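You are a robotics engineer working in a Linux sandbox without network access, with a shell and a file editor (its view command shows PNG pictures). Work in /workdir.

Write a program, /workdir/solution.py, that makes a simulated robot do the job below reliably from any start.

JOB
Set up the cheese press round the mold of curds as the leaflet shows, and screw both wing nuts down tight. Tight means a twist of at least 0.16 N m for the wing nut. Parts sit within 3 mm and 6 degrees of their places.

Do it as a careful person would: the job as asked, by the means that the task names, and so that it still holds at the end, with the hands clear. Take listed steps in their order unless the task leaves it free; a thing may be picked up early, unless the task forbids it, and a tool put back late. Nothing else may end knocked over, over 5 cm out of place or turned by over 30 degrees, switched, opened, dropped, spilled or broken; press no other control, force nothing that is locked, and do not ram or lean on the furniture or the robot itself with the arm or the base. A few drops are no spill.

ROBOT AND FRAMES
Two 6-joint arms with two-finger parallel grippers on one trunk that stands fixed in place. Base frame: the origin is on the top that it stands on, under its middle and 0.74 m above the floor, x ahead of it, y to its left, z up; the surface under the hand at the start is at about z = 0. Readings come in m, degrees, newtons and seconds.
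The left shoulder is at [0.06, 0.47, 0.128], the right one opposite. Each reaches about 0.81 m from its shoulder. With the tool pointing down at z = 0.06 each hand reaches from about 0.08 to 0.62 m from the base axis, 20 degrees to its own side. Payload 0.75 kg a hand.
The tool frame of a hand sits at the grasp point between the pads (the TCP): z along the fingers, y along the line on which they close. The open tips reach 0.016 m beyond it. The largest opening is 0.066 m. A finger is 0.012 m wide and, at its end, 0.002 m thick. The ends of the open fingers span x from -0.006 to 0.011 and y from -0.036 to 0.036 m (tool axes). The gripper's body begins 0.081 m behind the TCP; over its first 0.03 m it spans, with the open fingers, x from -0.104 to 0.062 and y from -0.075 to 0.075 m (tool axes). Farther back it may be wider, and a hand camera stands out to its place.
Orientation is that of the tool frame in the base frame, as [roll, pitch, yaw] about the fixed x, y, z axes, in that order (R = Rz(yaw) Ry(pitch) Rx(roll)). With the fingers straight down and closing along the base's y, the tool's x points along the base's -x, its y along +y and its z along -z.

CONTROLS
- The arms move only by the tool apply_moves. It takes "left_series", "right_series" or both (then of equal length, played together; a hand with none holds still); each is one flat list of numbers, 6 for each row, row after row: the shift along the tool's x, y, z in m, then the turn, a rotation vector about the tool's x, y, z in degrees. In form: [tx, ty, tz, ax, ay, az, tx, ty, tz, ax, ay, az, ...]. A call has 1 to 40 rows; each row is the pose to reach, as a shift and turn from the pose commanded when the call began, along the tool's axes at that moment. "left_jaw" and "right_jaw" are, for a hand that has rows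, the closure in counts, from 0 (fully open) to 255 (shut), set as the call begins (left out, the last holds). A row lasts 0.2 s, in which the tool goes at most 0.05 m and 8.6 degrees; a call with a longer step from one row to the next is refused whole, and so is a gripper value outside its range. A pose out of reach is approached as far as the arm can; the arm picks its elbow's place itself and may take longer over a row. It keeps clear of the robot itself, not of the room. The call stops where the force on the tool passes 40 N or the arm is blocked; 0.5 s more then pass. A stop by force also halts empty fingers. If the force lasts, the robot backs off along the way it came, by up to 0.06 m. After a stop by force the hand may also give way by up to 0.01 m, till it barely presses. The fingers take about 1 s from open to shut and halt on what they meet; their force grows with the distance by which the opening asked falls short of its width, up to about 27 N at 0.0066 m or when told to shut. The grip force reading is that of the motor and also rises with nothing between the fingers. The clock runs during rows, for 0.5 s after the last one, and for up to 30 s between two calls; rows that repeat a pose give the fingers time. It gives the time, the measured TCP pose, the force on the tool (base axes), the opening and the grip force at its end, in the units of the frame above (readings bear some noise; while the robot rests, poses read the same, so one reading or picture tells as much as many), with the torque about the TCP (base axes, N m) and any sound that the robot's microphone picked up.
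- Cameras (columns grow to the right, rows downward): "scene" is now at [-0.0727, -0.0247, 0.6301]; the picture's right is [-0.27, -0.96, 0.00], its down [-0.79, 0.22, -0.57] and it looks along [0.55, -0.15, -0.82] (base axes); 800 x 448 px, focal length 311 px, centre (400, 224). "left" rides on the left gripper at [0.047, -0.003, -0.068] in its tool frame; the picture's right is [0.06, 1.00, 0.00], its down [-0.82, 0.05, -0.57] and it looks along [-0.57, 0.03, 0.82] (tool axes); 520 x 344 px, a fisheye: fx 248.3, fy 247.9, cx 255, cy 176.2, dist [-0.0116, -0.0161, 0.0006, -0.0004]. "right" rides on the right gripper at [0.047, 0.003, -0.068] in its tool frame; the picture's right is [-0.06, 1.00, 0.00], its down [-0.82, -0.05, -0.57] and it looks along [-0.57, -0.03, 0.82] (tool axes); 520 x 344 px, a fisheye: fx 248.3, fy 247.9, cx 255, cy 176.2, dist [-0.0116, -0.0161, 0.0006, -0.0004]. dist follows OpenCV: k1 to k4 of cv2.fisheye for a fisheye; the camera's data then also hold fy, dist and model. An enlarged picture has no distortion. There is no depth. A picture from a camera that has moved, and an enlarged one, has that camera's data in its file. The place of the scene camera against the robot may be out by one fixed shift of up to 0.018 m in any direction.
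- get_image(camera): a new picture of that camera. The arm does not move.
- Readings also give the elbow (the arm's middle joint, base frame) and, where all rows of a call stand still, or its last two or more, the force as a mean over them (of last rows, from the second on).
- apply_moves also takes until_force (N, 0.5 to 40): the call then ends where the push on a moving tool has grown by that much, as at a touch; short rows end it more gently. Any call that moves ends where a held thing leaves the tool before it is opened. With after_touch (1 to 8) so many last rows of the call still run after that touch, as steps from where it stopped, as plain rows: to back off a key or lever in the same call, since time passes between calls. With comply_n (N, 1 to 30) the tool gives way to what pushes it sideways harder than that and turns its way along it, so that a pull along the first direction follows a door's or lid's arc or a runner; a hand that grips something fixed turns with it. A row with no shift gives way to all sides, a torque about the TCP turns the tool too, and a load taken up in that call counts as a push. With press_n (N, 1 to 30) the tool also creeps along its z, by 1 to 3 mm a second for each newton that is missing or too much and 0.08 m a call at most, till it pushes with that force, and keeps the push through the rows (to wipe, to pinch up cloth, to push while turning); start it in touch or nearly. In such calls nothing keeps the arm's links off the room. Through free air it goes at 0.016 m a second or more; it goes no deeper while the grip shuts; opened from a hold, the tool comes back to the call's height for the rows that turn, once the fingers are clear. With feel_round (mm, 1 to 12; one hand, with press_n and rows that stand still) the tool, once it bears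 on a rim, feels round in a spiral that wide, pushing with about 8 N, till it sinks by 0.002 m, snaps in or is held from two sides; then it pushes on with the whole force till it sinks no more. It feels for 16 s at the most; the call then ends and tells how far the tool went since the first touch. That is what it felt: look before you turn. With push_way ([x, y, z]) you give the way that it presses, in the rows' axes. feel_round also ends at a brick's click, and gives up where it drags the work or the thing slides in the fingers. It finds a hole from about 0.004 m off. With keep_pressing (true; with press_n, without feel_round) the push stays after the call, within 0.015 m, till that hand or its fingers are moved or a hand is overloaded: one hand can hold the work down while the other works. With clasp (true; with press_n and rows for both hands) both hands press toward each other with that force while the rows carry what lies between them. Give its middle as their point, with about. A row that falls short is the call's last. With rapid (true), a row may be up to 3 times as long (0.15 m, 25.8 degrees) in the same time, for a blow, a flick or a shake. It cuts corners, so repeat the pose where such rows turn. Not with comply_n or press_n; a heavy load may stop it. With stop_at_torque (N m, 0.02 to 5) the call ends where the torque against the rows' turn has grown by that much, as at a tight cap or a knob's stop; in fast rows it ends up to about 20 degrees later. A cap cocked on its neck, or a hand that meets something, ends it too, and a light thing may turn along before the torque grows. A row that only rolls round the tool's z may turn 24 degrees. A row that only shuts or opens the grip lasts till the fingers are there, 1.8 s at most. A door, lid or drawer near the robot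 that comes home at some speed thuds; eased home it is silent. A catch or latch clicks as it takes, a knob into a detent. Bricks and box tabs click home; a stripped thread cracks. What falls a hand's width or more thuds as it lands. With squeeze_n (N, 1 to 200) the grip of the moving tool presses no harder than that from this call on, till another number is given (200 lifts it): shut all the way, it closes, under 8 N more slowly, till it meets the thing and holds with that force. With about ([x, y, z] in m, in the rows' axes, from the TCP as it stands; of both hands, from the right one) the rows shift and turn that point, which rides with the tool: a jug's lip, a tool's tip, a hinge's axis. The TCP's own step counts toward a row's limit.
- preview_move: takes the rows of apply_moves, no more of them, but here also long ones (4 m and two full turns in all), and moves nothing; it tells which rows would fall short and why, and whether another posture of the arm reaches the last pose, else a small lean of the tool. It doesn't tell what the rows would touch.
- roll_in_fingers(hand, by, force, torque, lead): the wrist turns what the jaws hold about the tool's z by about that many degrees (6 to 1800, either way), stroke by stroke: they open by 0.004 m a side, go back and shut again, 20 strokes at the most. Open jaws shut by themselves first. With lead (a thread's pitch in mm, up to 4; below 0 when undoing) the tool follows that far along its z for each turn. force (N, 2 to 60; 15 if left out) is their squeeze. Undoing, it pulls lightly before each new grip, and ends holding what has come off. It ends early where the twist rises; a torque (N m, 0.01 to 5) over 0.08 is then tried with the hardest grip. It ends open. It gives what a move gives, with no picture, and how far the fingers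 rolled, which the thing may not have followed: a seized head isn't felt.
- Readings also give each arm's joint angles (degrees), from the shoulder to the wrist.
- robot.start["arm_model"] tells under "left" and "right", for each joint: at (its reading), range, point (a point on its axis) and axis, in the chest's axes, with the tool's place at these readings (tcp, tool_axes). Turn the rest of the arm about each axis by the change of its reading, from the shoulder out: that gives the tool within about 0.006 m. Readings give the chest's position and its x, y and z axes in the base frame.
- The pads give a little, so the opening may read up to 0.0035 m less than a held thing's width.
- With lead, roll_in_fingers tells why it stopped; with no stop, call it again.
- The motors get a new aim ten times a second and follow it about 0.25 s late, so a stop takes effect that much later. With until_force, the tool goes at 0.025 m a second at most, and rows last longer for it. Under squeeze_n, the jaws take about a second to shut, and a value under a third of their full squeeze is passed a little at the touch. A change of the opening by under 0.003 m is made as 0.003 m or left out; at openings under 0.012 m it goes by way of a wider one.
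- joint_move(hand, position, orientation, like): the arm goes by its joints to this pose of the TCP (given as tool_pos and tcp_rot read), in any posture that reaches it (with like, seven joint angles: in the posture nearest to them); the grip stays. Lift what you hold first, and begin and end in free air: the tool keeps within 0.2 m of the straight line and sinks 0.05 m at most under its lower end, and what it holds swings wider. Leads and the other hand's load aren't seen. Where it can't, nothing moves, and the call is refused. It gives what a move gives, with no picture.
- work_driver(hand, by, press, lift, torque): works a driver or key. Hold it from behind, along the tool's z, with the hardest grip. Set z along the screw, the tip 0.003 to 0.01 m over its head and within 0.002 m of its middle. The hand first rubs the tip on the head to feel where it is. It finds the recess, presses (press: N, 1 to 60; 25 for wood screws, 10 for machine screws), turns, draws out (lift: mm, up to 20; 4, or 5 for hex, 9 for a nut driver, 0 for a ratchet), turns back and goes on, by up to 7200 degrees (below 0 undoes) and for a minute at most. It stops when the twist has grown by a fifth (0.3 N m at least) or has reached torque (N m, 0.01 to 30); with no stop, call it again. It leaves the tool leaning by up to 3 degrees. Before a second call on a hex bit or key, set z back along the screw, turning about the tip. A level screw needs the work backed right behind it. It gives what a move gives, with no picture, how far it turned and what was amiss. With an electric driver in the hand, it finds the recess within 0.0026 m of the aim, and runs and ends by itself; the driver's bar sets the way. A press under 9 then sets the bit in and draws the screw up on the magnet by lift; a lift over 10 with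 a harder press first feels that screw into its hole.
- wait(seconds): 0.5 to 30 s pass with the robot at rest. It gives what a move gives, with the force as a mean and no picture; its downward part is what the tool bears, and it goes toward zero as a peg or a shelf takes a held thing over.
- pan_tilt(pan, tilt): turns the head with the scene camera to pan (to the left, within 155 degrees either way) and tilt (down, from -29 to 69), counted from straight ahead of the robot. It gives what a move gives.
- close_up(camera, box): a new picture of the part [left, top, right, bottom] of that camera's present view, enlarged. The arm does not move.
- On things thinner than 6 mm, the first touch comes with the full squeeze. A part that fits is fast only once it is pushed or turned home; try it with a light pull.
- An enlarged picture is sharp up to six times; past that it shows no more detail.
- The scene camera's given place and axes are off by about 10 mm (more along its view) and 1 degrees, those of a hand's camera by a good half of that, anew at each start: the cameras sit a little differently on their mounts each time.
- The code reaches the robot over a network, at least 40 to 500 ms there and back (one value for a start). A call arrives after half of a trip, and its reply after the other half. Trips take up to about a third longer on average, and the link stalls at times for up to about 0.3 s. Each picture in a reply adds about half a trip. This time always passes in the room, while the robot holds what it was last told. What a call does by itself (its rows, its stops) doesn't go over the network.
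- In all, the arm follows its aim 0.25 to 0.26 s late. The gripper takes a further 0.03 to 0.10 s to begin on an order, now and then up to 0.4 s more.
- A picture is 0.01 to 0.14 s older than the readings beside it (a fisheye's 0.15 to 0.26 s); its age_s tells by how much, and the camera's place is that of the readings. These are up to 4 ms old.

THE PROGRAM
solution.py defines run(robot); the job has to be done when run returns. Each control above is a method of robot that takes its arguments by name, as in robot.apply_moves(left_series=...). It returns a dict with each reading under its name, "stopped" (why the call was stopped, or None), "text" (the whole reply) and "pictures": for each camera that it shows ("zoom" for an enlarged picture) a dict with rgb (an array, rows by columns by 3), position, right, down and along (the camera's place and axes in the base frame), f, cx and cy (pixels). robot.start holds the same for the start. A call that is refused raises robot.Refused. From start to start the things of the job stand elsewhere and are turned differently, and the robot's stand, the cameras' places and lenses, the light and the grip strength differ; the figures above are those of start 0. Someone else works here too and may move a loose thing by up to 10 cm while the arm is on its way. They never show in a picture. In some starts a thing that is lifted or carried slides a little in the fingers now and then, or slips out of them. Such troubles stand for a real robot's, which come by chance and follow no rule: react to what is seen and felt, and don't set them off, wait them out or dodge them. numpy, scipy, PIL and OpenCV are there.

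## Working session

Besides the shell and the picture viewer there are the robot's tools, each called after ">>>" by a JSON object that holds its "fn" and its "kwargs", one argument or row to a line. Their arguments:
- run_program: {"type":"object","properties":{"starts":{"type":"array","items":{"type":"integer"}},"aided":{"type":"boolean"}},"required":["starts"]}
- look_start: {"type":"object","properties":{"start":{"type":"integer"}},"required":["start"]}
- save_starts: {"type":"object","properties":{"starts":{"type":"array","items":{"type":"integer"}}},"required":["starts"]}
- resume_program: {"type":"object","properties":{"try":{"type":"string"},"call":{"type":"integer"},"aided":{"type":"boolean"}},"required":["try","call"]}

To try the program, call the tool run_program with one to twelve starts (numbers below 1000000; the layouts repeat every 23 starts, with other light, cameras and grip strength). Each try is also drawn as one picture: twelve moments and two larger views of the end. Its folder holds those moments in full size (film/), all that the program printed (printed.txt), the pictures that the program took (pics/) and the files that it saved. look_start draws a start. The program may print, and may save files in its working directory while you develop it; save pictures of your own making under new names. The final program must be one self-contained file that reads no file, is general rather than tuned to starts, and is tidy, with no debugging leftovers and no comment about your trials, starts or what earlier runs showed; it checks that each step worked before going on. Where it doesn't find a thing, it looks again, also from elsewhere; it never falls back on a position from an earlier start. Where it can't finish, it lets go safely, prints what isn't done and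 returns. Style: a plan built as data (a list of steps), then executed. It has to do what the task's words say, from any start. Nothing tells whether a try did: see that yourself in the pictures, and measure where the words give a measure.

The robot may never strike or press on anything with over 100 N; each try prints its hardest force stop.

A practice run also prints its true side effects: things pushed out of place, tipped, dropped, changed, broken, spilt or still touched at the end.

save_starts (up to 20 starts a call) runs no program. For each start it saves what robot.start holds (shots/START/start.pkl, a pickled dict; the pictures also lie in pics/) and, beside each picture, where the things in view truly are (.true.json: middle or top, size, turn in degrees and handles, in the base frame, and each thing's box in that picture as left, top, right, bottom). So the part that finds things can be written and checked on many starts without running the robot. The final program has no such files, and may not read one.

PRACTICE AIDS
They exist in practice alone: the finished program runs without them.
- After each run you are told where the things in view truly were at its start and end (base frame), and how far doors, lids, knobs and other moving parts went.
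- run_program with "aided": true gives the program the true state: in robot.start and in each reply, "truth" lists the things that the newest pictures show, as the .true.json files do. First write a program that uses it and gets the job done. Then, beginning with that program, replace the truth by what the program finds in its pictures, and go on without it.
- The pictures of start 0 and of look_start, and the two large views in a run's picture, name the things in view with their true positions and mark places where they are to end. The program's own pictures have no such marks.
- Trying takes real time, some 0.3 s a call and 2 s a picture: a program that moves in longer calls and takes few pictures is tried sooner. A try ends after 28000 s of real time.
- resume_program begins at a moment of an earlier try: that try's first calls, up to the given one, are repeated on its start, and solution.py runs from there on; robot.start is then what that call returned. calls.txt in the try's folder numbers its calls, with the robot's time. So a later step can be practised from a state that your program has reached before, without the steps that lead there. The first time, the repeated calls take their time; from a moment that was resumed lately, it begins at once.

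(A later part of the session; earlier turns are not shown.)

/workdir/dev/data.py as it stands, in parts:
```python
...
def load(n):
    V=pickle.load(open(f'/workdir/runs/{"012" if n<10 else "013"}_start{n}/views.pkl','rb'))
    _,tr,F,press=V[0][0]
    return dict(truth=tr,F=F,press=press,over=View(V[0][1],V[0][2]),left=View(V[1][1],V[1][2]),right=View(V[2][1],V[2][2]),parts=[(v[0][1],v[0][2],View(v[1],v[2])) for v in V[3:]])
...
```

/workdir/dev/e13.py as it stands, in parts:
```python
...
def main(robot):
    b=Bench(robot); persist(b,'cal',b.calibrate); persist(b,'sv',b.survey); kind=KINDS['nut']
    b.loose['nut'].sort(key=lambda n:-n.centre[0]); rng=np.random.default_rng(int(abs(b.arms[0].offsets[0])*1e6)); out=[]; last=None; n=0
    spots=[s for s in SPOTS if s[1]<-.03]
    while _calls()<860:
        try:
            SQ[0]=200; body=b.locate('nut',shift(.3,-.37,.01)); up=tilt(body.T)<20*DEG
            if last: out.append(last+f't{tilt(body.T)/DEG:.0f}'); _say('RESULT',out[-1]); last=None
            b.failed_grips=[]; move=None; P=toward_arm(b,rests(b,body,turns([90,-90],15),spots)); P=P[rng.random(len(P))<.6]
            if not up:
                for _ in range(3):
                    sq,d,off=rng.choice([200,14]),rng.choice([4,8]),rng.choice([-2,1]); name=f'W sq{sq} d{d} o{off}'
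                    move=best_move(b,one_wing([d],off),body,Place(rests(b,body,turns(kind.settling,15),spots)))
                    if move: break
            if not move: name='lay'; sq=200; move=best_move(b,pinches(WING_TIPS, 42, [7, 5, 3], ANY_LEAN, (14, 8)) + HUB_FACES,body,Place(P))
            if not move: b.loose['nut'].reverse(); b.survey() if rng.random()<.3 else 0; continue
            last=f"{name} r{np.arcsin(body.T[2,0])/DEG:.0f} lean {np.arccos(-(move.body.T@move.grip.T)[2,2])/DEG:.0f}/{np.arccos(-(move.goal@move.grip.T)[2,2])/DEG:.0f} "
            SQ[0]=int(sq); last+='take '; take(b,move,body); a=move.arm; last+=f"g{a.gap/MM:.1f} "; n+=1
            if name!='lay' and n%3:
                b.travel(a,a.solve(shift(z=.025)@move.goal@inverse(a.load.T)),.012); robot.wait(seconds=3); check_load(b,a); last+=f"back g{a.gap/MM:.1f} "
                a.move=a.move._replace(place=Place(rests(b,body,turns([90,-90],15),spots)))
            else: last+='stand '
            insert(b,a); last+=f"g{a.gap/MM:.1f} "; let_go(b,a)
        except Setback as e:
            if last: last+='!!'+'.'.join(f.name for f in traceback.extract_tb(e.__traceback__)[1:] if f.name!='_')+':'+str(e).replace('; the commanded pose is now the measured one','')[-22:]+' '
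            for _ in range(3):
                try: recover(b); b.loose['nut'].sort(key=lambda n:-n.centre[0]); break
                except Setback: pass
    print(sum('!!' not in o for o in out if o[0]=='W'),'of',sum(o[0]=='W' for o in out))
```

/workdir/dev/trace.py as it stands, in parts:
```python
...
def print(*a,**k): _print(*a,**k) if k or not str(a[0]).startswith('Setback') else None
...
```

View /tmp/m.png

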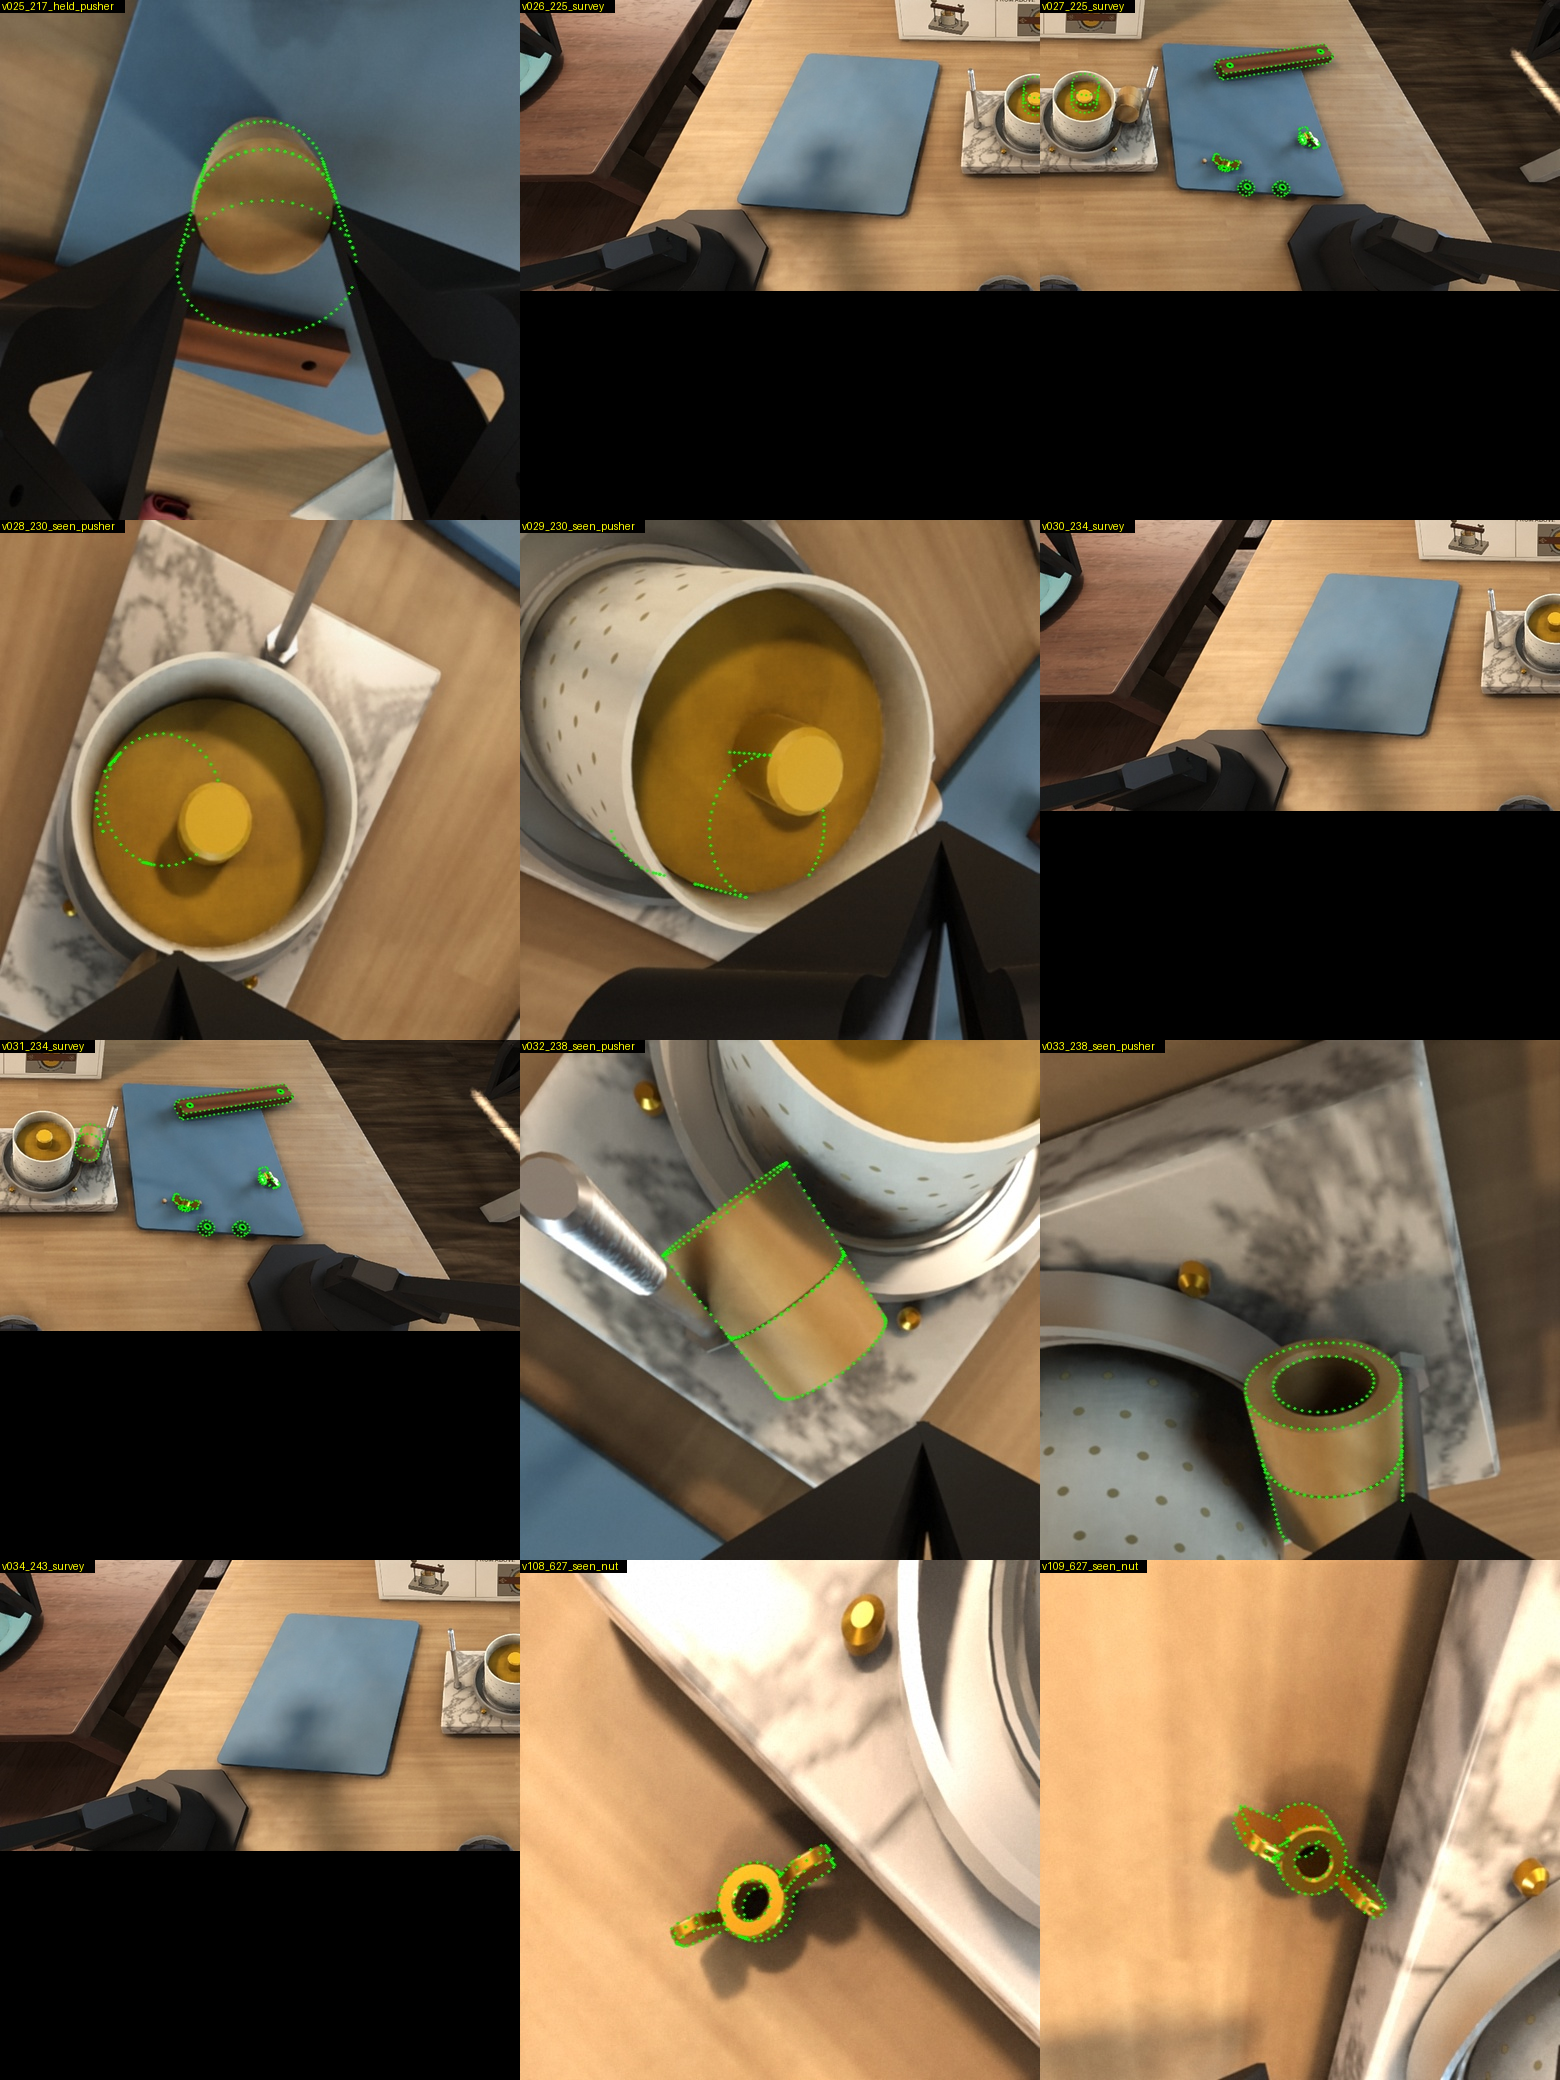

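```bash
cd /workdir; f() { cut -c1-190 | sed 's/; the commanded pose is now the measured one//'; }; echo == 17; awk -F'[][]' '$2>=380' runs/033_start17/trace.txt | grep -v "^\[[0-9]*\]   turn" | f | head -90
```

```text
== 17
[404]  no move 9.1
[410]  no move 4.1
[410] SETBACK no grip is free ['main', 'persist', 'mount', 'next_move']
[415] found 2 views 5 s {'collar': [[132, -390, 6], [167, -304, 12]], 'nut': [[143, -165, 9], [219, -198, 19]]}
[419]  seen collar 0.83 [ 132.75 -390.16    7.88] tilt 3.1 roll 0 err [ 0.34 -0.81  0.88]
[442]  no move 3.9
[468]  no move 8.3
[475]  no move 4.3
[475] SETBACK no grip is free ['main', 'persist', 'mount', 'next_move']
[480] found 2 views 5 s {'collar': [[132, -390, 6], [167, -304, 12]], 'nut': [[143, -165, 9], [219, -198, 19]]}
[485]  seen collar 0.82 [ 132.77 -389.14    7.22] tilt 0.3 roll -0 err [0.36 0.22 0.22]
[500]  move right cost 6.06 width 22 open 36 gripcost 0.40 lean 8 8 to [292.97 -60.07 168.37] 0 4.2 s 
[506] SETBACK the right arm cannot reach there ['take', 'align', 'slide', 'send', 'command']
[511] found 2 views 5 s {'collar': [[132, -390, 6], [167, -304, 12]], 'nut': [[143, -165, 9], [222, -198, 19]]}
[515]  seen collar 0.87 [ 132.88 -389.67    6.97] tilt 2.0 roll -0 err [ 0.47 -0.31 -0.03]
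[545]  no move 4.4
[585]  no move 9.1
[591]  no move 3.7
[591] SETBACK no grip is free ['main', 'persist', 'mount', 'next_move']
[596] found 2 views 5 s {'collar': [[132, -390, 6], [167, -304, 12]], 'nut': [[143, -165, 9], [221, -198, 19]]}
[600]  seen collar 0.80 [ 132.61 -389.31    7.27] tilt 1.4 roll -1 err [0.2  0.05 0.27]
[625]  no move 4.1
[656]  no move 7.1
[664]  no move 4.0
[664] SETBACK no grip is free ['main', 'persist', 'mount', 'next_move']
[669] found 2 views 5 s {'collar': [[132, -390, 6], [167, -304, 12]], 'nut': [[144, -165, 9], [219, -198, 19]]}
[673]  seen collar 0.85 [ 132.84 -389.8     7.06] tilt 0.2 roll -0 err [ 0.44 -0.44  0.06]
[697]  no move 4.2
[729]  no move 8.0
[737]  no move 4.1
[737] SETBACK no grip is free ['main', 'persist', 'mount', 'next_move']
[742] found 2 views 4 s {'collar': [[132, -390, 6], [167, -304, 12]], 'nut': [[143, -165, 9], [219, -198, 19]]}
[746]  seen collar 0.91 [ 132.56 -389.7     6.68] tilt 1.4 roll 1 err [ 0.15 -0.35 -0.32]
[773]  no move 4.0
[804]  no move 6.6
[810]  no move 3.9
[810] SETBACK no grip is free ['main', 'persist', 'mount', 'next_move']
[815] found 2 views 5 s {'collar': [[132, -390, 6], [167, -304, 12]], 'nut': [[143, -165, 9], [219, -198, 19]]}
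[820]  seen collar 0.93 [ 132.8 -389.7    6.8] tilt 1.4 roll 0 err [ 0.4  -0.34 -0.2 ]
[846]  no move 4.4
[876]  no move 7.8
[882]  no move 3.9
[882] SETBACK no grip is free ['main', 'persist', 'mount', 'next_move']
[887] found 2 views 4 s {'collar': [[132, -390, 6], [167, -304, 12]], 'nut': [[143, -165, 9], [219, -198, 19]]}
[891]  seen collar 0.92 [ 132.86 -389.79    7.28] tilt 0.1 roll -0 err [ 0.46 -0.43  0.28]
[896]  move right cost 4.31 width 22 open 36 gripcost 0.40 lean 23 22 to [292.97 -60.07 168.37] 0 3.4 s 
[905]   held collar 0.88 [-0.1  1.  -0.4 -0.8 -0.2  1.6] gap 20.3 err [-0.04 -0.49  0.18]
[910]   held collar 0.94 [-0.1 -0.   0.  -0.2 -0.1 -0.1] gap 20.3 err [-0.05 -0.62  0.45]
[922]   lowered [292.4 -60.4 194.6] -> [293.5 -60.4 166. ] left -2.3 [0.4, 1.0, 2.7] err [ 0.49 -0.36  0.04]
[929]  seen collar 0.83 [293.77 -59.62 176.14] tilt 0.3 roll -0 err [-0.2   0.46  0.14]
[929] STEP left collar t 1317.2
[934]  seen collar 0.82 [ 166.8  -304.46   12.54] tilt 40.3 roll 4 err [0.48 0.26 0.54]
[934]  no move 0.1
[934]  move right cost 1.08 width 22 open 36 gripcost 0.20 lean 14 15 to [140.47 -41.75   2.05] 15 2.6 s 
[942]   held collar 0.97 [ 0.2 -0.   0.1  0.1 -0.8  0. ] gap 19.9 err [ 0.36 -0.31  0.45]
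[945]   held collar 0.94 [-0.1  0.   0.1 -0.1 -0.  -0. ] gap 19.9 err [ 0.21 -0.32 -0.06]
[951]   lowered [140.9 -42.    5.4] -> [140.7 -40.3   2.7] left 0.7 [0.0, -0.5, 12.4] err [ 0.03 -0.2  -0.51]
[959]  seen collar 0.92 [139.55 -38.76   7.02] tilt 0.3 roll -0 err [ 0.35 -0.35  0.02]
[959]  move left cost 1.40 width 22 open 36 gripcost 0.40 lean 0 0 to [295.13 139.92 168.37] 0 3.5 s 
[972]   held collar 0.83 [ 0.3  0.5 -0.3 -2.2  0.5  0.1] gap 20.6 err [-0.67  0.72  0.14]
[975]   held collar 0.83 [-1.1  0.5  0.2  1.7  3.8 -0.1] gap 20.6 err [-0.37  0.23 -0.21]
[986]   lowered [295.8 139.9 195.7] -> [294.8 139.5 167.6] left -0.8 [0.5, -1.3, 4.9] err [-0.33  0.65  0.56]
[993]  seen collar 0.83 [295.22 139.58 176.1 ] tilt 0.1 roll 0 err [ 0.09 -0.34  0.1 ]
[993] STEP right wing nut t 1440.1
[998]  seen nut 0.77 [ 143.78 -164.87    9.12] tilt 91.6 roll 1 err [-0.04  0.6   0.12]
[998]  no move 0.0
[998]  move right cost 2.98 width 42 open 56 gripcost 0.20 lean 17 45 to [ 305.07 -372.93   13.92] 30 2.2 s G:tips
[1007]   held nut 0.83 [-1.4 -1.7  0.3 -1.   1.2  0.2] gap 40.9 err [ 0.12 -0.14 -0.17]
[1011]   held nut 0.82 [-0.1  0.   1.3  0.  -2.7  0.2] gap 40.9 err [-0.37 -0.17 -1.39]
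[1014]   lowered [ 305.7 -372.9   18.2] -> [ 304.1 -373.    13.1] left -0.8 [0.7, -0.9, 2.3] err [-0.57  0.05 -0.79]
[1021]  seen nut 0.83 [ 304.69 -373.11   21.5 ] tilt 0.7 roll -0 err [0.1  0.11 0.5 ]
[1021]  move right cost 0.50 width 18 open 32 gripcost 0.00 lean 1 0 to [292.97 -60.07 191.  ] 0 0.0 s G:hub
[1030]   held nut 0.81 [-0.3  0.7 -1.3 -0.2  1.6  0.4] gap 16.8 err [0.27 0.   0.76]
[1035]   held nut 0.78 [-0.4  0.   0.2 -0.1  0.6 -0.3] gap 16.8 err [0.37 0.05 1.18]
[1042]   lowered [292.5 -60.3 194.5] -> [293.2 -60.  190.9] left 4.9 [2.1, 3.4, 15.9] err [ 0.06 -0.18  0.55]
[1045]   thread True dz -1.4 [ -2.9  -4.2 -11.2] gap 16.8 err [ 0.39 -0.26 -0.05]
[1052]  seen nut 0.79 [293.05 -59.67 200.65] tilt 1.2 roll 1 err [ 0.08  0.4  -0.35]
[1052] STEP left wing nut t 1556.2
[1056]  seen nut 0.77 [ 221.86 -197.44   19.3 ] tilt 89.8 roll -19 err [ 0.38 -0.14  0.3 ]
[1056]  no move 0.0
[1056]  move right cost 3.90 width 16 open 25 gripcost 1.00 lean 17 49 to [134.35 -81.51   3.92] 30 2.8 s G:wing
[1064]   held nut 0.79 [ 0.2  0.3  1.1  0.5 -1.6  0.4] gap 14.3 err [0.38 0.07 0.06]
[1067]   held nut 0.77 [-0.2  0.1  0.1 -0.   0.   0.7] gap 14.3 err [0.44 0.92 0.89]
[1070]   lowered [134.5 -81.9  10.7] -> [133.6 -81.7   6.8] left -0.6 [-0.4, -1.1, 1.9] err [ 0.5   1.29 -0.04]
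[1078]  seen nut 0.79 [133.44 -83.21  13.58] tilt 4.6 roll 3 err [0.73 0.13 2.58]
[1078]  move left cost 0.44 width 18 open 32 gripcost 0.00 lean 5 0 to [295.13 139.92 191.  ] 0 0.0 s G:hub
[1091]   held nut 0.84 [-0.7  0.3  1.4 -0.3  0.1  0.9] gap 16.8 err [ 0.1   0.06 -0.54]
[1094]   held nut 0.84 [ 0.2 -0.  -0.2 -0.1 -0.1  0.5] gap 16.8 err [ 0.43  0.28 -0.33]
[1099]   lowered [295.2 140.5 194.8] -> [293.3 139.7 190. ] left 4.0 [-1.5, -0.1, 13.8] err [-1.85 -0.16 -0.3 ]
[1102]   thread True dz -0.8 [  4.8  -5.9 -18. ] gap 15.7 err [ 1.99  0.53 -0.08]
```

```bash
cd /workdir; f() { cut -c1-190 | sed 's/; the commanded pose is now the measured one//'; }; echo == 8; awk -F'[][]' '$2>=400 && $2<=660' runs/033_start8/trace.txt | f | head -70
```

```text
== 8
[404]  seen nut 0.78 [ 169.38 -371.79    7.36] tilt 91.4 roll -17 err [ 0.1  -0.57 -1.64]
[404]  no move 0.0
[404]  no move 3.8
[415]  move right cost 4.08 width 13 open 19 gripcost 1.00 lean 13 30 to [ 381.3  -413.03   18.88] 90 6.7 s G:hub
[420] SETBACK the right arm cannot reach there ['take', 'align', 'slide', 'send', 'command']
[425] found 2 views 1 s {'nut': [[170, -372, 9]]}
[429]  seen nut 0.77 [ 169.49 -371.22    8.06] tilt 90.3 roll -17 err [ 0.21  0.   -0.94]
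[429]  no move 0.0
[431]  move right cost 7.46 width 42 open 50 gripcost 4.60 lean 34 30 to [142.93 -85.07   3.92] 30 3.7 s G:scoop
[517]  move right cost 6.25 width 42 open 50 gripcost 4.60 lean 23 15 to [ 308.27 -361.73   18.88] 90 9.8 s G:scoop
[525] SETBACK the right arm was stopped: stopped in row 2 (right hand): the force on the tool passed its limit at 43 N (the readings are from after the stop); the commanded pose is now the m
[530] found 2 views 1 s {'nut': [[169, -372, 9]]}
[534]  seen nut 0.80 [ 169.34 -371.32    8.41] tilt 89.9 roll -19 err [ 0.06 -0.1  -0.59]
[534]  no move 0.0
[535]  move right cost 7.61 width 42 open 50 gripcost 4.60 lean 35 30 to [142.93 -85.07   3.92] 30 3.3 s G:scoop
[560]  move right cost 4.69 width 13 open 19 gripcost 1.00 lean 11 30 to [ 380.13 -404.15   18.88] 90 7.6 s G:hub
[565] SETBACK the right arm cannot reach there ['take', 'align', 'slide', 'send', 'command']
[570] found 2 views 1 s {'nut': [[169, -371, 9]]}
[574]  seen nut 0.79 [ 169.34 -371.55    8.24] tilt 91.8 roll -20 err [ 0.06 -0.33 -0.76]
[574]  no move 0.0
[574]  no move 3.2
[592]  move right cost 4.38 width 13 open 19 gripcost 1.00 lean 2 20 to [145.85  29.87   8.88] 90 6.6 s G:hub
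[595] SETBACK the right arm cannot reach there ['mount', 'take', 'travel', 'follow', 'send', 'command']
[600] found 2 views 1 s {'nut': [[169, -372, 9]]}
[605]  seen nut 0.75 [ 169.32 -371.29    8.01] tilt 90.8 roll -18 err [ 0.04 -0.07 -0.99]
[605]  no move 0.0
[607]  move right cost 7.62 width 42 open 50 gripcost 4.60 lean 35 30 to [142.93 -85.07   3.92] 30 3.8 s G:scoop
```

```bash
cd /workdir; python3 - <<'EOF'
import pickle,numpy as np
np.set_printoptions(precision=3,suppress=True,linewidth=170)
def show(run,rng):
    L=pickle.load(open(f'/workdir/runs/{run}/log.pkl','rb'))
    print('=====',run)
    for i in rng:
        n,k,r=L[i]
        tx=r.get('text','')
        if n=='preview_move': print(i,'PREVIEW',len(k['right_series'])//6,tx[:330])
        elif n=='apply_moves': print(i,len(k.get('right_series',[]))//6,r['right_tool_pos'],r['right_tcp_rot'],r['right_finger_gap'],r['right_joint angles'], tx[:tx.find('clock')][:260])
show('033_start17',[486,487,488,*range(497,508),*range(892,905)])
show('033_start8',[*range(413,421),*range(516,526),*range(591,596)])
show('033_start0',[*range(324,331),*range(338,343)])
EOF
```

```text
===== 033_start17
486 3 [0.1219, -0.3321, 0.0548] [-160.0, -12.1, -107.0] 0.0364 [87.6, -17.5, 0.0, 147.7, -17.7, 67.6, 21.8] 
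487 PREVIEW 13 right hand would fall short: row 10, 11, 12, 13 (row 10: joint 6 at its end (1 is at the shoulder); short by 0.003 m and 33.0 degrees; no clear posture reaches the last pose from here; it does with the tool turned by [-4.0, 14.0, -1.0] degrees about the base axes)
488 PREVIEW 6 right hand would fall short: row 5, 6 (row 5: the arm would meet the robot's body; short by 0.011 m and 0.0 degrees; no clear posture reaches the last pose from here)
497 PREVIEW 6 right hand would fall short: row 6 (row 6: the arm would meet the robot's body; short by 0.023 m and 0.0 degrees; no clear posture reaches the last pose from here; it does with the tool turned by [11.0, -10.0, 0.0] degrees about the base axes)
498 3 [0.122, -0.3324, 0.0544] [-160.0, -12.2, -107.1] 0.0304 [87.5, -17.4, 0.0, 147.7, -17.7, 67.5, 21.7] 
499 PREVIEW 5 right hand would fall short: row 5 (row 5: the arm would meet the robot's body; short by 0.023 m and 0.0 degrees; no clear posture reaches the last pose from here; it does with the tool turned by [11.0, -10.0, 0.0] degrees about the base axes)
500 PREVIEW 6 right hand would fall short: row 6 (row 6: the arm would meet the robot's body; short by 0.023 m and 0.0 degrees; no clear posture reaches the last pose from here; it does with the tool turned by [11.0, -10.0, 0.0] degrees about the base axes)
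501 3 [0.122, -0.3324, 0.0543] [-160.1, -12.2, -107.1] 0.0364 [87.5, -17.4, 0.0, 147.8, -17.7, 67.5, 21.7] 
502 17 [0.155, -0.3235, 0.1267] [-167.1, 9.0, 155.9] 0.0364 [66.8, -23.0, 0.0, 134.2, -8.6, 82.1, 94.0] 
503 16 [0.1468, -0.3772, 0.0631] [-177.5, 8.0, 60.7] 0.0364 [46.2, -30.2, 0.0, 151.7, 0.5, 66.8, 165.4] 
504 2 [0.1498, -0.3753, 0.0618] [-177.8, 7.9, 60.7] 0.0364 [46.2, -29.4, 0.0, 151.4, 0.2, 66.2, 165.6] 
506 6 [0.1496, -0.3765, 0.0522] [-177.8, 8.0, 60.6] 0.0364 [46.0, -28.0, 0.0, 152.7, 0.2, 63.5, 165.4] 
507 22 [0.1518, -0.3764, 0.2576] [-177.2, 8.7, 61.5] 0.0364 [45.1, -37.0, 0.0, 117.2, 0.3, 108.9, 163.9] 
892 3 [0.195, -0.3644, 0.1149] [-151.2, 28.2, 30.5] 0.0364 [14.2, -9.0, 0.0, 132.2, 20.3, 91.2, 165.2] 
893 PREVIEW 6 right hand would fall short: row 5, 6 (row 5: the arm would meet the robot's body; short by 0.034 m and 0.0 degrees; no clear posture reaches the last pose from here)
894 PREVIEW 13 right hand would fall short: row 10, 11, 12, 13 (row 10: joint 6 at its end (1 is at the shoulder); short by 0.003 m and 155.0 degrees; no clear posture reaches the last pose from here)
895 PREVIEW 14 right hand would fall short: row 10, 11, 12, 13, 14 (row 10: joint 6 at its end (1 is at the shoulder); short by 0.002 m and 164.0 degrees; no clear posture reaches the last pose from here)
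896 PREVIEW 14 right hand would fall short: row 11, 12, 13, 14 (row 11: joint 6 at its end (1 is at the shoulder); short by 0.002 m and 151.0 degrees; no clear posture reaches the last pose from here; it does with the tool turned by [11.0, -10.0, 0.0] degrees about the base axes)
897 3 [0.1957, -0.3643, 0.1152] [-151.2, 28.1, 30.5] 0.0364 [14.2, -8.9, 0.0, 132.1, 20.3, 91.2, 165.2] 
898 17 [0.2041, -0.3467, 0.1519] [-151.8, -13.3, 123.7] 0.0364 [30.1, -10.4, 0.0, 122.1, 10.1, 97.7, 81.8] 
899 17 [0.1581, -0.3675, 0.0585] [179.5, -23.6, -131.4] 0.0364 [46.6, -12.8, 0.0, 142.6, -0.3, 73.8, -1.8] 
901 5 [0.1485, -0.3776, 0.0226] [179.0, -23.6, -131.9] 0.0364 [45.9, -8.8, 0.0, 148.3, 0.2, 64.2, -2.1] 
903 3 [0.1482, -0.3778, 0.0224] [179.0, -23.6, -131.9] 0.0203 [45.9, -8.8, 0.0, 148.3, 0.2, 64.1, -2.1] 
904 8 [0.1483, -0.3776, 0.0638] [178.7, -23.5, -131.7] 0.0203 [45.8, -16.4, 0.0, 144.7, 0.3, 75.4, -2.4] 
===== 033_start8
413 PREVIEW 18 right hand would fall short: row 10, 11, 12, 13, 14, 15, 16, 17, 18 (row 10: joint 6 at its end (1 is at the shoulder); short by 0.007 m and 168.0 degrees; no clear posture reaches the last pose from here; it does with the tool turned by [-11.0, 9.0, 4.0] degrees about the base axes)
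414 3 [0.1188, -0.3454, 0.0734] [157.1, 19.9, 60.1] 0.0187 [84.0, -14.2, 0.0, 142.7, -13.4, 78.9, -154.4] 
415 PREVIEW 18 right hand would fall short: row 10, 11, 12, 13, 14, 15, 16, 17, 18 (row 10: joint 6 at its end (1 is at the shoulder); short by 0.006 m and 168.0 degrees; no clear posture reaches the last pose from here; it does with the tool turned by [-11.0, 9.0, 4.0] degrees about the base axes)
416 3 [0.1185, -0.3456, 0.0733] [157.1, 20.0, 60.1] 0.0187 [84.0, -14.2, 0.0, 142.8, -13.4, 78.9, -154.4] 
417 25 [0.1996, -0.3783, 0.1316] [165.6, -10.0, -94.2] 0.0187 [32.4, -21.3, 0.0, 132.2, 0.7, 86.6, -52.3] 
418 21 [0.1789, -0.3876, 0.0624] [179.3, -14.2, 139.0] 0.0187 [17.3, -28.1, 0.0, 151.4, 13.9, 64.4, 51.5] 
420 6 [0.179, -0.3876, 0.0619] [179.2, -14.1, 139.0] 0.0187 [17.3, -28.1, 0.0, 151.6, 13.9, 64.2, 51.5] 
516 PREVIEW 15 right hand would fall short: row 10, 11, 12, 13, 14, 15 (row 10: joint 6 at its end (1 is at the shoulder); short by 0.001 m and 49.0 degrees; another posture of the arm reaches the last pose)
517 PREVIEW 15 right hand would fall short: row 10, 11, 12, 13, 14, 15 (row 10: joint 6 at its end (1 is at the shoulder); short by 0.001 m and 52.0 degrees; another posture of the arm reaches the last pose)
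518 3 [0.17, -0.3023, 0.0882] [-158.8, 7.2, -177.7] 0.0499 [70.7, -11.2, 0.0, 133.6, -14.5, 75.6, 75.5] 
519 35 [0.1627, -0.3552, 0.0577] [164.2, 13.2, 45.1] 0.0499 [62.7, -16.2, 0.0, 145.0, -12.0, 68.9, -158.2] 
521 6 [0.1642, -0.3697, 0.0223] [164.6, 13.5, 46.0] 0.0495 [60.2, -11.9, 0.0, 150.3, -13.7, 59.1, -158.8] 
522 2 [0.1643, -0.3696, 0.0221] [164.6, 13.5, 46.2] 0.0495 [60.1, -11.9, 0.0, 150.3, -13.7, 59.0, -159.1] 
523 2 [0.1642, -0.3695, 0.022] [164.5, 13.5, 46.5] 0.0491 [60.4, -11.8, 0.0, 150.3, -13.9, 59.0, -159.0] 
524 2 [0.1643, -0.3695, 0.022] [164.5, 13.5, 46.5] 0.0491 [60.4, -11.8, 0.0, 150.3, -13.9, 59.0, -159.0] 
525 2 [0.1645, -0.3694, 0.0223] [164.6, 13.6, 46.9] 0.0491 [60.3, -11.9, 0.0, 150.3, -13.9, 59.0, -159.4] 
591 PREVIEW 6 right hand would fall short: row 4, 5, 6 (row 4: the arm would meet the robot's body; short by 0.007 m and 0.0 degrees; no clear posture reaches the last pose from here; it does with the tool turned by [-23.0, 19.0, 1.0] degrees about the base axes)
592 PREVIEW 6 right hand would fall short: row 4, 5, 6 (row 4: the arm would meet the robot's body; short by 0.005 m and 0.0 degrees; no clear posture reaches the last pose from here; it does with the tool turned by [-23.0, 19.0, 1.0] degrees about the base axes)
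593 3 [0.1944, -0.3425, 0.0783] [-156.4, 6.6, 109.8] 0.0187 [40.7, -7.1, 0.0, 132.3, 2.6, 79.1, 111.2] 
594 18 [0.2027, -0.3431, 0.1477] [178.3, -12.0, -144.2] 0.0187 [39.2, -21.6, 0.0, 128.3, 2.4, 85.3, 3.1] 
595 18 [0.1676, -0.3784, 0.0669] [179.6, 2.1, -43.1] 0.0187 [37.7, -34.4, 0.0, 152.8, 2.2, 62.3, -100.3] 
===== 033_start0
324 PREVIEW 13 right hand would fall short: row 3, 4, 5, 6, 10, 11, 12, 13 (row 3: the arm would meet the robot's body; short by 0.004 m and 22.0 degrees; no clear posture reaches the last pose from here; it does with the tool turned by [-17.0, 25.0, 2.0] degrees about the base axes)
325 PREVIEW 13 right hand would fall short: row 10, 11, 12, 13 (row 10: joint 6 at its end (1 is at the shoulder); short by 0.002 m and 18.0 degrees; no clear posture reaches the last pose from here; it does with the tool turned by [-10.0, 11.0, 1.0] degrees about the base axes)
326 3 [0.191, -0.4116, 0.0848] [-148.5, 12.5, -174.4] 0.0366 [62.2, -23.1, 0.0, 149.1, -26.9, 77.4, 71.5] 
327 16 [0.205, -0.4389, 0.1369] [-172.8, 13.2, 89.5] 0.0366 [24.0, -30.4, 0.0, 137.3, -8.8, 85.3, 117.0] 
328 15 [0.1889, -0.4714, 0.157] [-171.3, -2.0, 1.7] 0.0366 [-14.5, -45.5, 0.0, 140.5, 9.0, 85.5, 162.8] 
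329 5 [0.1902, -0.4764, 0.069] [-171.9, -1.0, -1.8] 0.0366 [-15.2, -37.9, 0.0, 154.6, 8.9, 64.5, 162.6] 
330 21 [0.1904, -0.4758, 0.2571] [-172.2, -0.6, -1.8] 0.0366 [-14.4, -43.0, 0.0, 120.1, 7.9, 103.9, 169.2] 
339 PREVIEW 16 right hand would fall short: row 10, 11, 12, 13, 14, 15, 16 (row 10: joint 6 at its end (1 is at the shoulder); short by 0.001 m and 69.0 degrees; no clear posture reaches the last pose from here; it does with the tool turned by [-16.0, 25.0, 5.0] degrees about the base axes)
340 3 [0.2311, -0.5349, 0.0817] [157.9, 12.7, -131.7] 0.0366 [-36.0, -11.0, 0.0, 135.9, 14.2, 76.9, -92.7] 
341 19 [0.2358, -0.5189, 0.1514] [173.9, -18.6, 113.8] 0.0366 [-32.4, -24.8, 0.0, 131.4, 15.4, 85.9, 31.9] 
342 20 [0.1908, -0.4846, 0.0714] [-165.1, -4.1, -4.9] 0.0366 [-29.9, -37.7, 0.0, 155.1, 16.7, 66.3, 147.2] 
```

```bash
cd /workdir; grep -n "FOOT_ZONE\|foot_room" -r dev/*.py | grep -v _src | cut -c1-160 | head; grep -l preview dev/*.py; cat src/c_shape.py | head -120
```

```text
dev/t40.py:13:        be=clearance(arm,q[0],balls,fl)+g.sink; bs=np.array([clearance(arm,q,balls,[o]).min(0) for o in obs]); ft=foot_room(arm,q[0],balls)
dev/_src.py
dev/e10.py
dev/lib.py


# ---------------------------------------------------------------- shapes

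def outside(a, b):
    """The signed distance from a solid, given those from two square-meeting bounds of it."""
    return np.hypot(np.maximum(a, 0), np.maximum(b, 0)) + np.minimum(np.maximum(a, b), 0)


def line(a, b, spacing):
    """Points along a line, and their tangents."""
    a, b = np.asarray(a, float), np.asarray(b, float)
    count = max(1, int(np.linalg.norm(b - a) / spacing))
    return a + (b - a) * (np.arange(count)[:, None] + 0.5) / count, np.tile(unit(b - a), (count, 1))


def joined(pieces):
    return tuple(np.concatenate(column) for column in zip(*pieces))


class Tube:
    """An upright cylinder, with a bore if inner is not zero."""

    def __init__(self, inner, outer, bottom, top, at=(0, 0)):
        self.inner, self.outer, self.bottom, self.top = inner, outer, bottom, top
        self.at = np.array([*at, 0.0])

    def distance(self, points):
        radius = np.hypot(points[..., 0] - self.at[0], points[..., 1] - self.at[1])
        sideways = np.maximum(radius - self.outer, self.inner - radius if self.inner else -np.inf)
        return outside(sideways, np.maximum(self.bottom - points[..., 2], points[..., 2] - self.top))

    def circle(self, radius, z, spacing):
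        angles = np.linspace(0, 2 * np.pi, max(12, int(2 * np.pi * radius / spacing)), endpoint=False)
        spokes = np.stack([np.cos(angles), np.sin(angles), 0 * angles], -1)
        return self.at + radius * spokes + z * UP, np.cross(UP, spokes)

    def outline(self, eye, spacing):
        pieces = [self.circle(radius, z, spacing)
                  for radius in (self.inner, self.outer) if radius for z in (self.bottom, self.top)]
        toward = (eye - self.at) * [1, 1, 0]
        cosine = self.outer / max(np.linalg.norm(toward), 1e-9)
        for side in (-1, 1) if cosine < 1 else ():
            spoke = cosine * unit(toward) + side * np.sqrt(1 - cosine ** 2) * np.cross(UP, unit(toward))
            foot = self.at + self.outer * spoke
            pieces.append(line(foot + self.bottom * UP, foot + self.top * UP, spacing))
        return joined(pieces)

    def skin(self, spacing):
        levels = np.linspace(self.bottom, self.top, 2 + int((self.top - self.bottom) / spacing))
        return np.concatenate([self.circle(self.outer, z, spacing)[0] for z in levels])


class Hull:
    """The convex solid round some corners, grown by a radius that rounds its edges."""

    def __init__(self, corners, rounding=0.0):
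        hull = ConvexHull(corners)
        self.rounding, self.planes = rounding, np.unique(hull.equations.round(7), axis=0)
        self.edges = [(hull.points[np.delete(hull.simplices[i], k)], hull.equations[[i, j], :3])
                      for i, others in enumerate(hull.neighbors) for k, j in enumerate(others)
                      if i < j and hull.equations[i, :3] @ hull.equations[j, :3] < 0.98]

    def distance(self, points):
        heights = points @ self.planes[:, :3].T + self.planes[:, 3]
        if self.rounding:
            return np.linalg.norm(np.maximum(heights, 0), axis=-1) + np.minimum(heights.max(-1), 0) - self.rounding
        return heights.max(-1)

    def outline(self, eye, spacing):
        pieces = []
        for ends, normals in self.edges:
            fronts = normals @ (eye - ends[0]) > 0
            if fronts[0] != fronts[1] or (fronts[0] and not self.rounding):
                aside = unit(np.cross(ends[1] - ends[0], eye - ends[0]))
                pieces.append(line(*(ends + self.rounding * aside * np.sign(aside @ normals.sum(0))), spacing))
        return joined(pieces)

    def skin(self, spacing):
        grown = [ends + self.rounding * normals.sum(0) for ends, normals in self.edges]
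        return np.concatenate([line(*ends, spacing)[0] for ends in grown] + [np.unique(np.vstack(grown), axis=0)])


def corners(xs, ys, zs):
    return list(itertools.product(xs, ys, zs))


def block(length, width, bottom, top, rounding=0.0):
    xs, ys = np.outer([length / 2 - rounding, width / 2 - rounding], [-1, 1])
    return Hull(corners(xs, ys, (bottom + rounding, top - rounding)), rounding)


class Body:
    """Solids at a pose. Marks are solids that add edges but no bulk, such as holes."""

    def __init__(self, solids, marks=()):
        self.solids, self.marks, self.T = solids, marks, np.eye(4)
        self.rims = [solid.skin(0.01) for solid in solids]
        skin = np.concatenate(self.rims)
        self.middle, self.half = (skin.max(0) + skin.min(0)) / 2, np.ptp(skin, axis=0) / 2

    def at(self, T):
        moved = copy.copy(self)
        moved.T = T
        return moved

    @property
    def centre(self):
        return carry(self.T, self.middle)

    @property
    def leads(self):
        """The points that have to hit their marks when the body is put in its place."""
        return carry(self.T, [mark.at for mark in self.marks] or [np.zeros(3)])

    def distance(self, points, exact_within=0.05):
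        local = (points - self.T[:3, 3]) @ self.T[:3, :3]
        distance = (np.abs(local - self.middle) - self.half).max(-1)
        near = distance < exact_within
        if near.any():
```

```bash
cd /workdir; cat dev/e10.py; grep -l "foot\|e10" dev/t*.py; ls runs | awk -F_ '{print $1}' | uniq -c | tr '\n' ' '; ls runs/*/*.pkl | grep -v "log.pkl\|views.pkl\|states.pkl" | tail
```

```text
def main(robot):
    import re
    b=Bench(robot); arm=b.arms[1]; seen={}; rng=np.random.default_rng(0); out=[]
    arm.limits[2]=(24*DEG,176*DEG)
    follow(arm,arm.solve(shift(.3,-.38,.15)@turn('y',np.pi)))
    for gap in (.056,.036,.02):
        arm.set_gap(gap)
        for i in range(220):
            az=rng.uniform(-20,80)*DEG; R=turn('z',az+rng.normal(0,1.2))@turn('y',np.pi+rng.uniform(0,45*DEG))@turn('z',rng.uniform(-np.pi,np.pi)); z=rng.uniform(.012,.03) if i%3 else rng.uniform(.03,.14)
            at=lambda r:shift(.06+r*np.cos(az),-.47+r*np.sin(az),z)@R
            qs=arm.solve(np.array([at(r) for r in np.linspace(.27,.08,20)]))
            if not np.isfinite(qs).all() or np.abs(qs[:,[3,5]]).max()>170*DEG or qs[:,4].min()<12*DEG or qs[:,4].max()>124*DEG: continue
            path=np.concatenate([joint_line(arm,arm.q,qs[0],.1,30*DEG),qs[-1:]])
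            steps=inverse(arm.given.forward(arm.q+arm.friction.lead))@arm.given.forward(path)
            t=robot.preview_move(right_series=(difference(steps,np.eye(4))/([1]*3+[DEG]*3)).ravel().tolist())['text']
            out.append((gap,az,R,z,len(path),t))
    pickle.dump(out,open('prev.pkl','wb'))
    follow(arm,arm.solve(shift(.22,-.47,.06)@turn('y',np.pi)))
    try: slide(arm,shift(.16,-.47,.06)@turn('y',np.pi))
    finally: print(arm.readings['text'],arm.readings['stopped'])
dev/t21.py
dev/t38.py
dev/t40.py
      1 002       1 003       2 004       1 005       1 006       1 007       2 008       2 009       2 010       2 011      10 012      10 013       5 014       1 015       1 016       1 017       1 018       1 019       1 020       1 021       1 022       1 023       1 024       3 025       1 026       1 027       6 028      12 029       1 030      12 031      10 032      12 033 runs/004_start4/reg.pkl
runs/005_start4/stair.pkl
runs/008_start0/ba.pkl
runs/008_start0/cal.pkl
runs/008_start4/ba.pkl
runs/008_start4/cal.pkl
runs/009_start2/cal.pkl
runs/009_start3/cal.pkl
runs/027_start4/prev.pkl
runs/030_start1/hand.pkl
```

```bash
cd /workdir; cat dev/t38.py; python3 - <<'EOF'
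import pickle
P=pickle.load(open('/workdir/runs/027_start4/prev.pkl','rb')); print(len(P))
for p in P[:12]: print(p[0],round(p[1],2),round(p[3],3),p[4],p[5][:200])
import numpy as np
s=pickle.load(open('/workdir/shots/4/start.pkl','rb')); print(s['arm_model']['right']); print(s['text'][:1500])
EOF
```

```text
from off import *
def arm_at(b,side,r):
    a=b.arms[side=='right']; a.readings=r if 'right_tcp_rot' in r else a.readings; return a
if __name__=='__main__':
  for run,calls in (('028_start0',(494,529,547)),('028_start2',(394,457,476)),('028_start3',(426,540,557,575)),('028_start8',(520,562,615)),('028_start16',(622,639))):
    b=restore(run,'right wing nut'); L=pickle.load(open(f'/workdir/runs/{run}/log.pkl','rb'))
    for c in calls:
        i=max(k for k in range(c+1) if L[k][1].get('right_jaw')==255)
        out=[]
        for k in (i-3,i-1,i):
            a=arm_at(b,'right',L[k][2]); tips=[carry(a.T,[[x,s*a.gap/2,TIP] for x in(-.006,.007)])[:,2].min()/MM for s in(-1,1)]
            out.append(f"tips {tips[0]:.1f} {tips[1]:.1f} fz {a.force[2]:.0f} gap {a.gap/MM:.1f}")
        t=[t for t in L[i-2][2].get('truth',[]) if 'nut' in t['name']]; t=min(t,key=lambda t:np.linalg.norm(t['centre']-a.T[:3,3])) if t else None
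        print(run,c,' | '.join(out),t and (t['foot_top_z'],t['tilt']))
616
0.056 0.76 0.119 8 right hand would fall short: row 7, 8 (row 7: joint 6 at its end (1 is at the shoulder); short by 0.003 m and 18.0 degrees; another posture of the arm reaches the last pose)
0.056 1.24 0.029 7 right hand would fall short: row 7 (row 7: the arm would meet the robot's body; short by 0.097 m and 0.0 degrees; no clear posture reaches the last pose from here)
0.056 1.07 0.025 9 right hand would fall short: row 7, 8, 9 (row 7: joint 6 at its end (1 is at the shoulder); short by 0.006 m and 46.0 degrees; no clear posture reaches the last pose from here)
0.056 -0.04 0.076 3 right hand would fall short: row 3 (row 3: the arm would meet the robot's body; short by 0.055 m and 0.0 degrees; no clear posture reaches the last pose from here)
0.056 -0.3 0.023 4 right hand would fall short: row 4 (row 4: the arm would meet the robot's body; short by 0.076 m and 0.0 degrees; no clear posture reaches the last pose from here)
0.056 0.32 0.024 5 right hand would fall short: row 5 (row 5: the arm would meet the robot's body; short by 0.066 m and 0.0 degrees; no clear posture reaches the last pose from here)
0.056 0.85 0.088 3 right hand would fall short: row 3 (row 3: the arm would meet the robot's body; short by 0.067 m and 0.0 degrees; no clear posture reaches the last pose from here)
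0.056 0.65 0.019 8 right hand would fall short: row 7, 8 (row 7: joint 6 at its end (1 is at the shoulder); short by 0.005 m and 60.0 degrees; no clear posture reaches the last pose from here)
0.056 1.2 0.122 4 right hand would fall short: row 4 (row 4: the arm would meet the robot's body; short by 0.026 m and 0.0 degrees; no clear posture reaches the last pose from here)
0.056 1.02 0.018 7 right hand would fall short: row 7 (row 7: the arm would meet the robot's body; short by 0.092 m and 0.0 degrees; no clear posture reaches the last pose from here)
0.056 -0.09 0.013 6 right hand would fall short: row 6 (row 6: the arm would meet the robot's body; short by 0.058 m and 0.0 degrees; no clear posture reaches the last pose from here)
0.056 0.36 0.063 5 right hand would fall short: row 5 (row 5: the arm would meet the robot's body; short by 0.078 m and 0.0 degrees; no clear posture reaches the last pose from here)
{'at': [18.72, -25.2, 0.0, 101.96, -0.12, 104.0, 18.62], 'range': [[-175.0, 175.0], [-104.0, 70.0], [0.0, 0.0], [2.0, 178.0], [-175.0, 175.0], [-105.0, 126.0], [-175.0, 175.0]], 'point': [[0.06, -0.47, -0.048], [0.06, -0.47, 0.0], [0.06, -0.47, 0.0], [-0.0099, -0.4937, 0.2968], [0.1744, -0.4312, 0.3427], [0.2666, -0.4, 0.3656], [0.2654, -0.4006, 0.2608]], 'axis': [[0.0, 0.0, 1.0], [-0.3209, 0.9471, 0.0], [0.0, 0.0, 0.0], [-0.3209, 0.9471, 0.0], [0.9219, 0.3123, 0.2291], [-0.3204, 0.9473, -0.0021], [-0.0118, -0.0061, -0.9999]], 'slides': [False, False, False, False, False, False, False], 'tcp': [0.2644, -0.4012, 0.1658], 'tool_axes': [[-0.9999, -0.0004, 0.011], [-0.0004, 1.0, -0.0061], [-0.011, -0.0061, -0.9999]]}
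clock: 0.0
left_tool_pos: [0.2885, -0.0013, 0.2227]
left_tcp_rot: [179.1, -0.4, 179.7]
left_ft_force: [0.5, -2.4, 1.0]
left_ft_torque: [0.06, -0.01, 0.0]
left_finger_gap: 0.066
left_gripper_force: 0.0
left_joint angles: [64.2, 45.0, 0.0, 20.5, 0.0, 115.5, 63.8]
left_elbow: [0.171, 0.2412, 0.2979]
right_tool_pos: [0.2643, -0.4011, 0.2939]
right_tcp_rot: [-179.6, -0.6, 180.0]
right_ft_force: [-0.7, 0.0, -0.2]
right_ft_torque: [-0.02, 0.01, -0.02]
right_finger_gap: 0.066
right_gripper_force: 0.1
right_joint angles: [18.7, -25.2, 0.0, 102.0, -0.1, 104.0, 18.6]
right_elbow: [-0.01, -0.494, 0.425]
chest position: [0.0001, 0.0, 0.128]
chest axes: [[1.0, 0.0004, 0.0], [-0.0004, 1.0, 0.0], [0.0, 0.0, 1.0]]
head pan, tilt: [8.3, 61.8]
```

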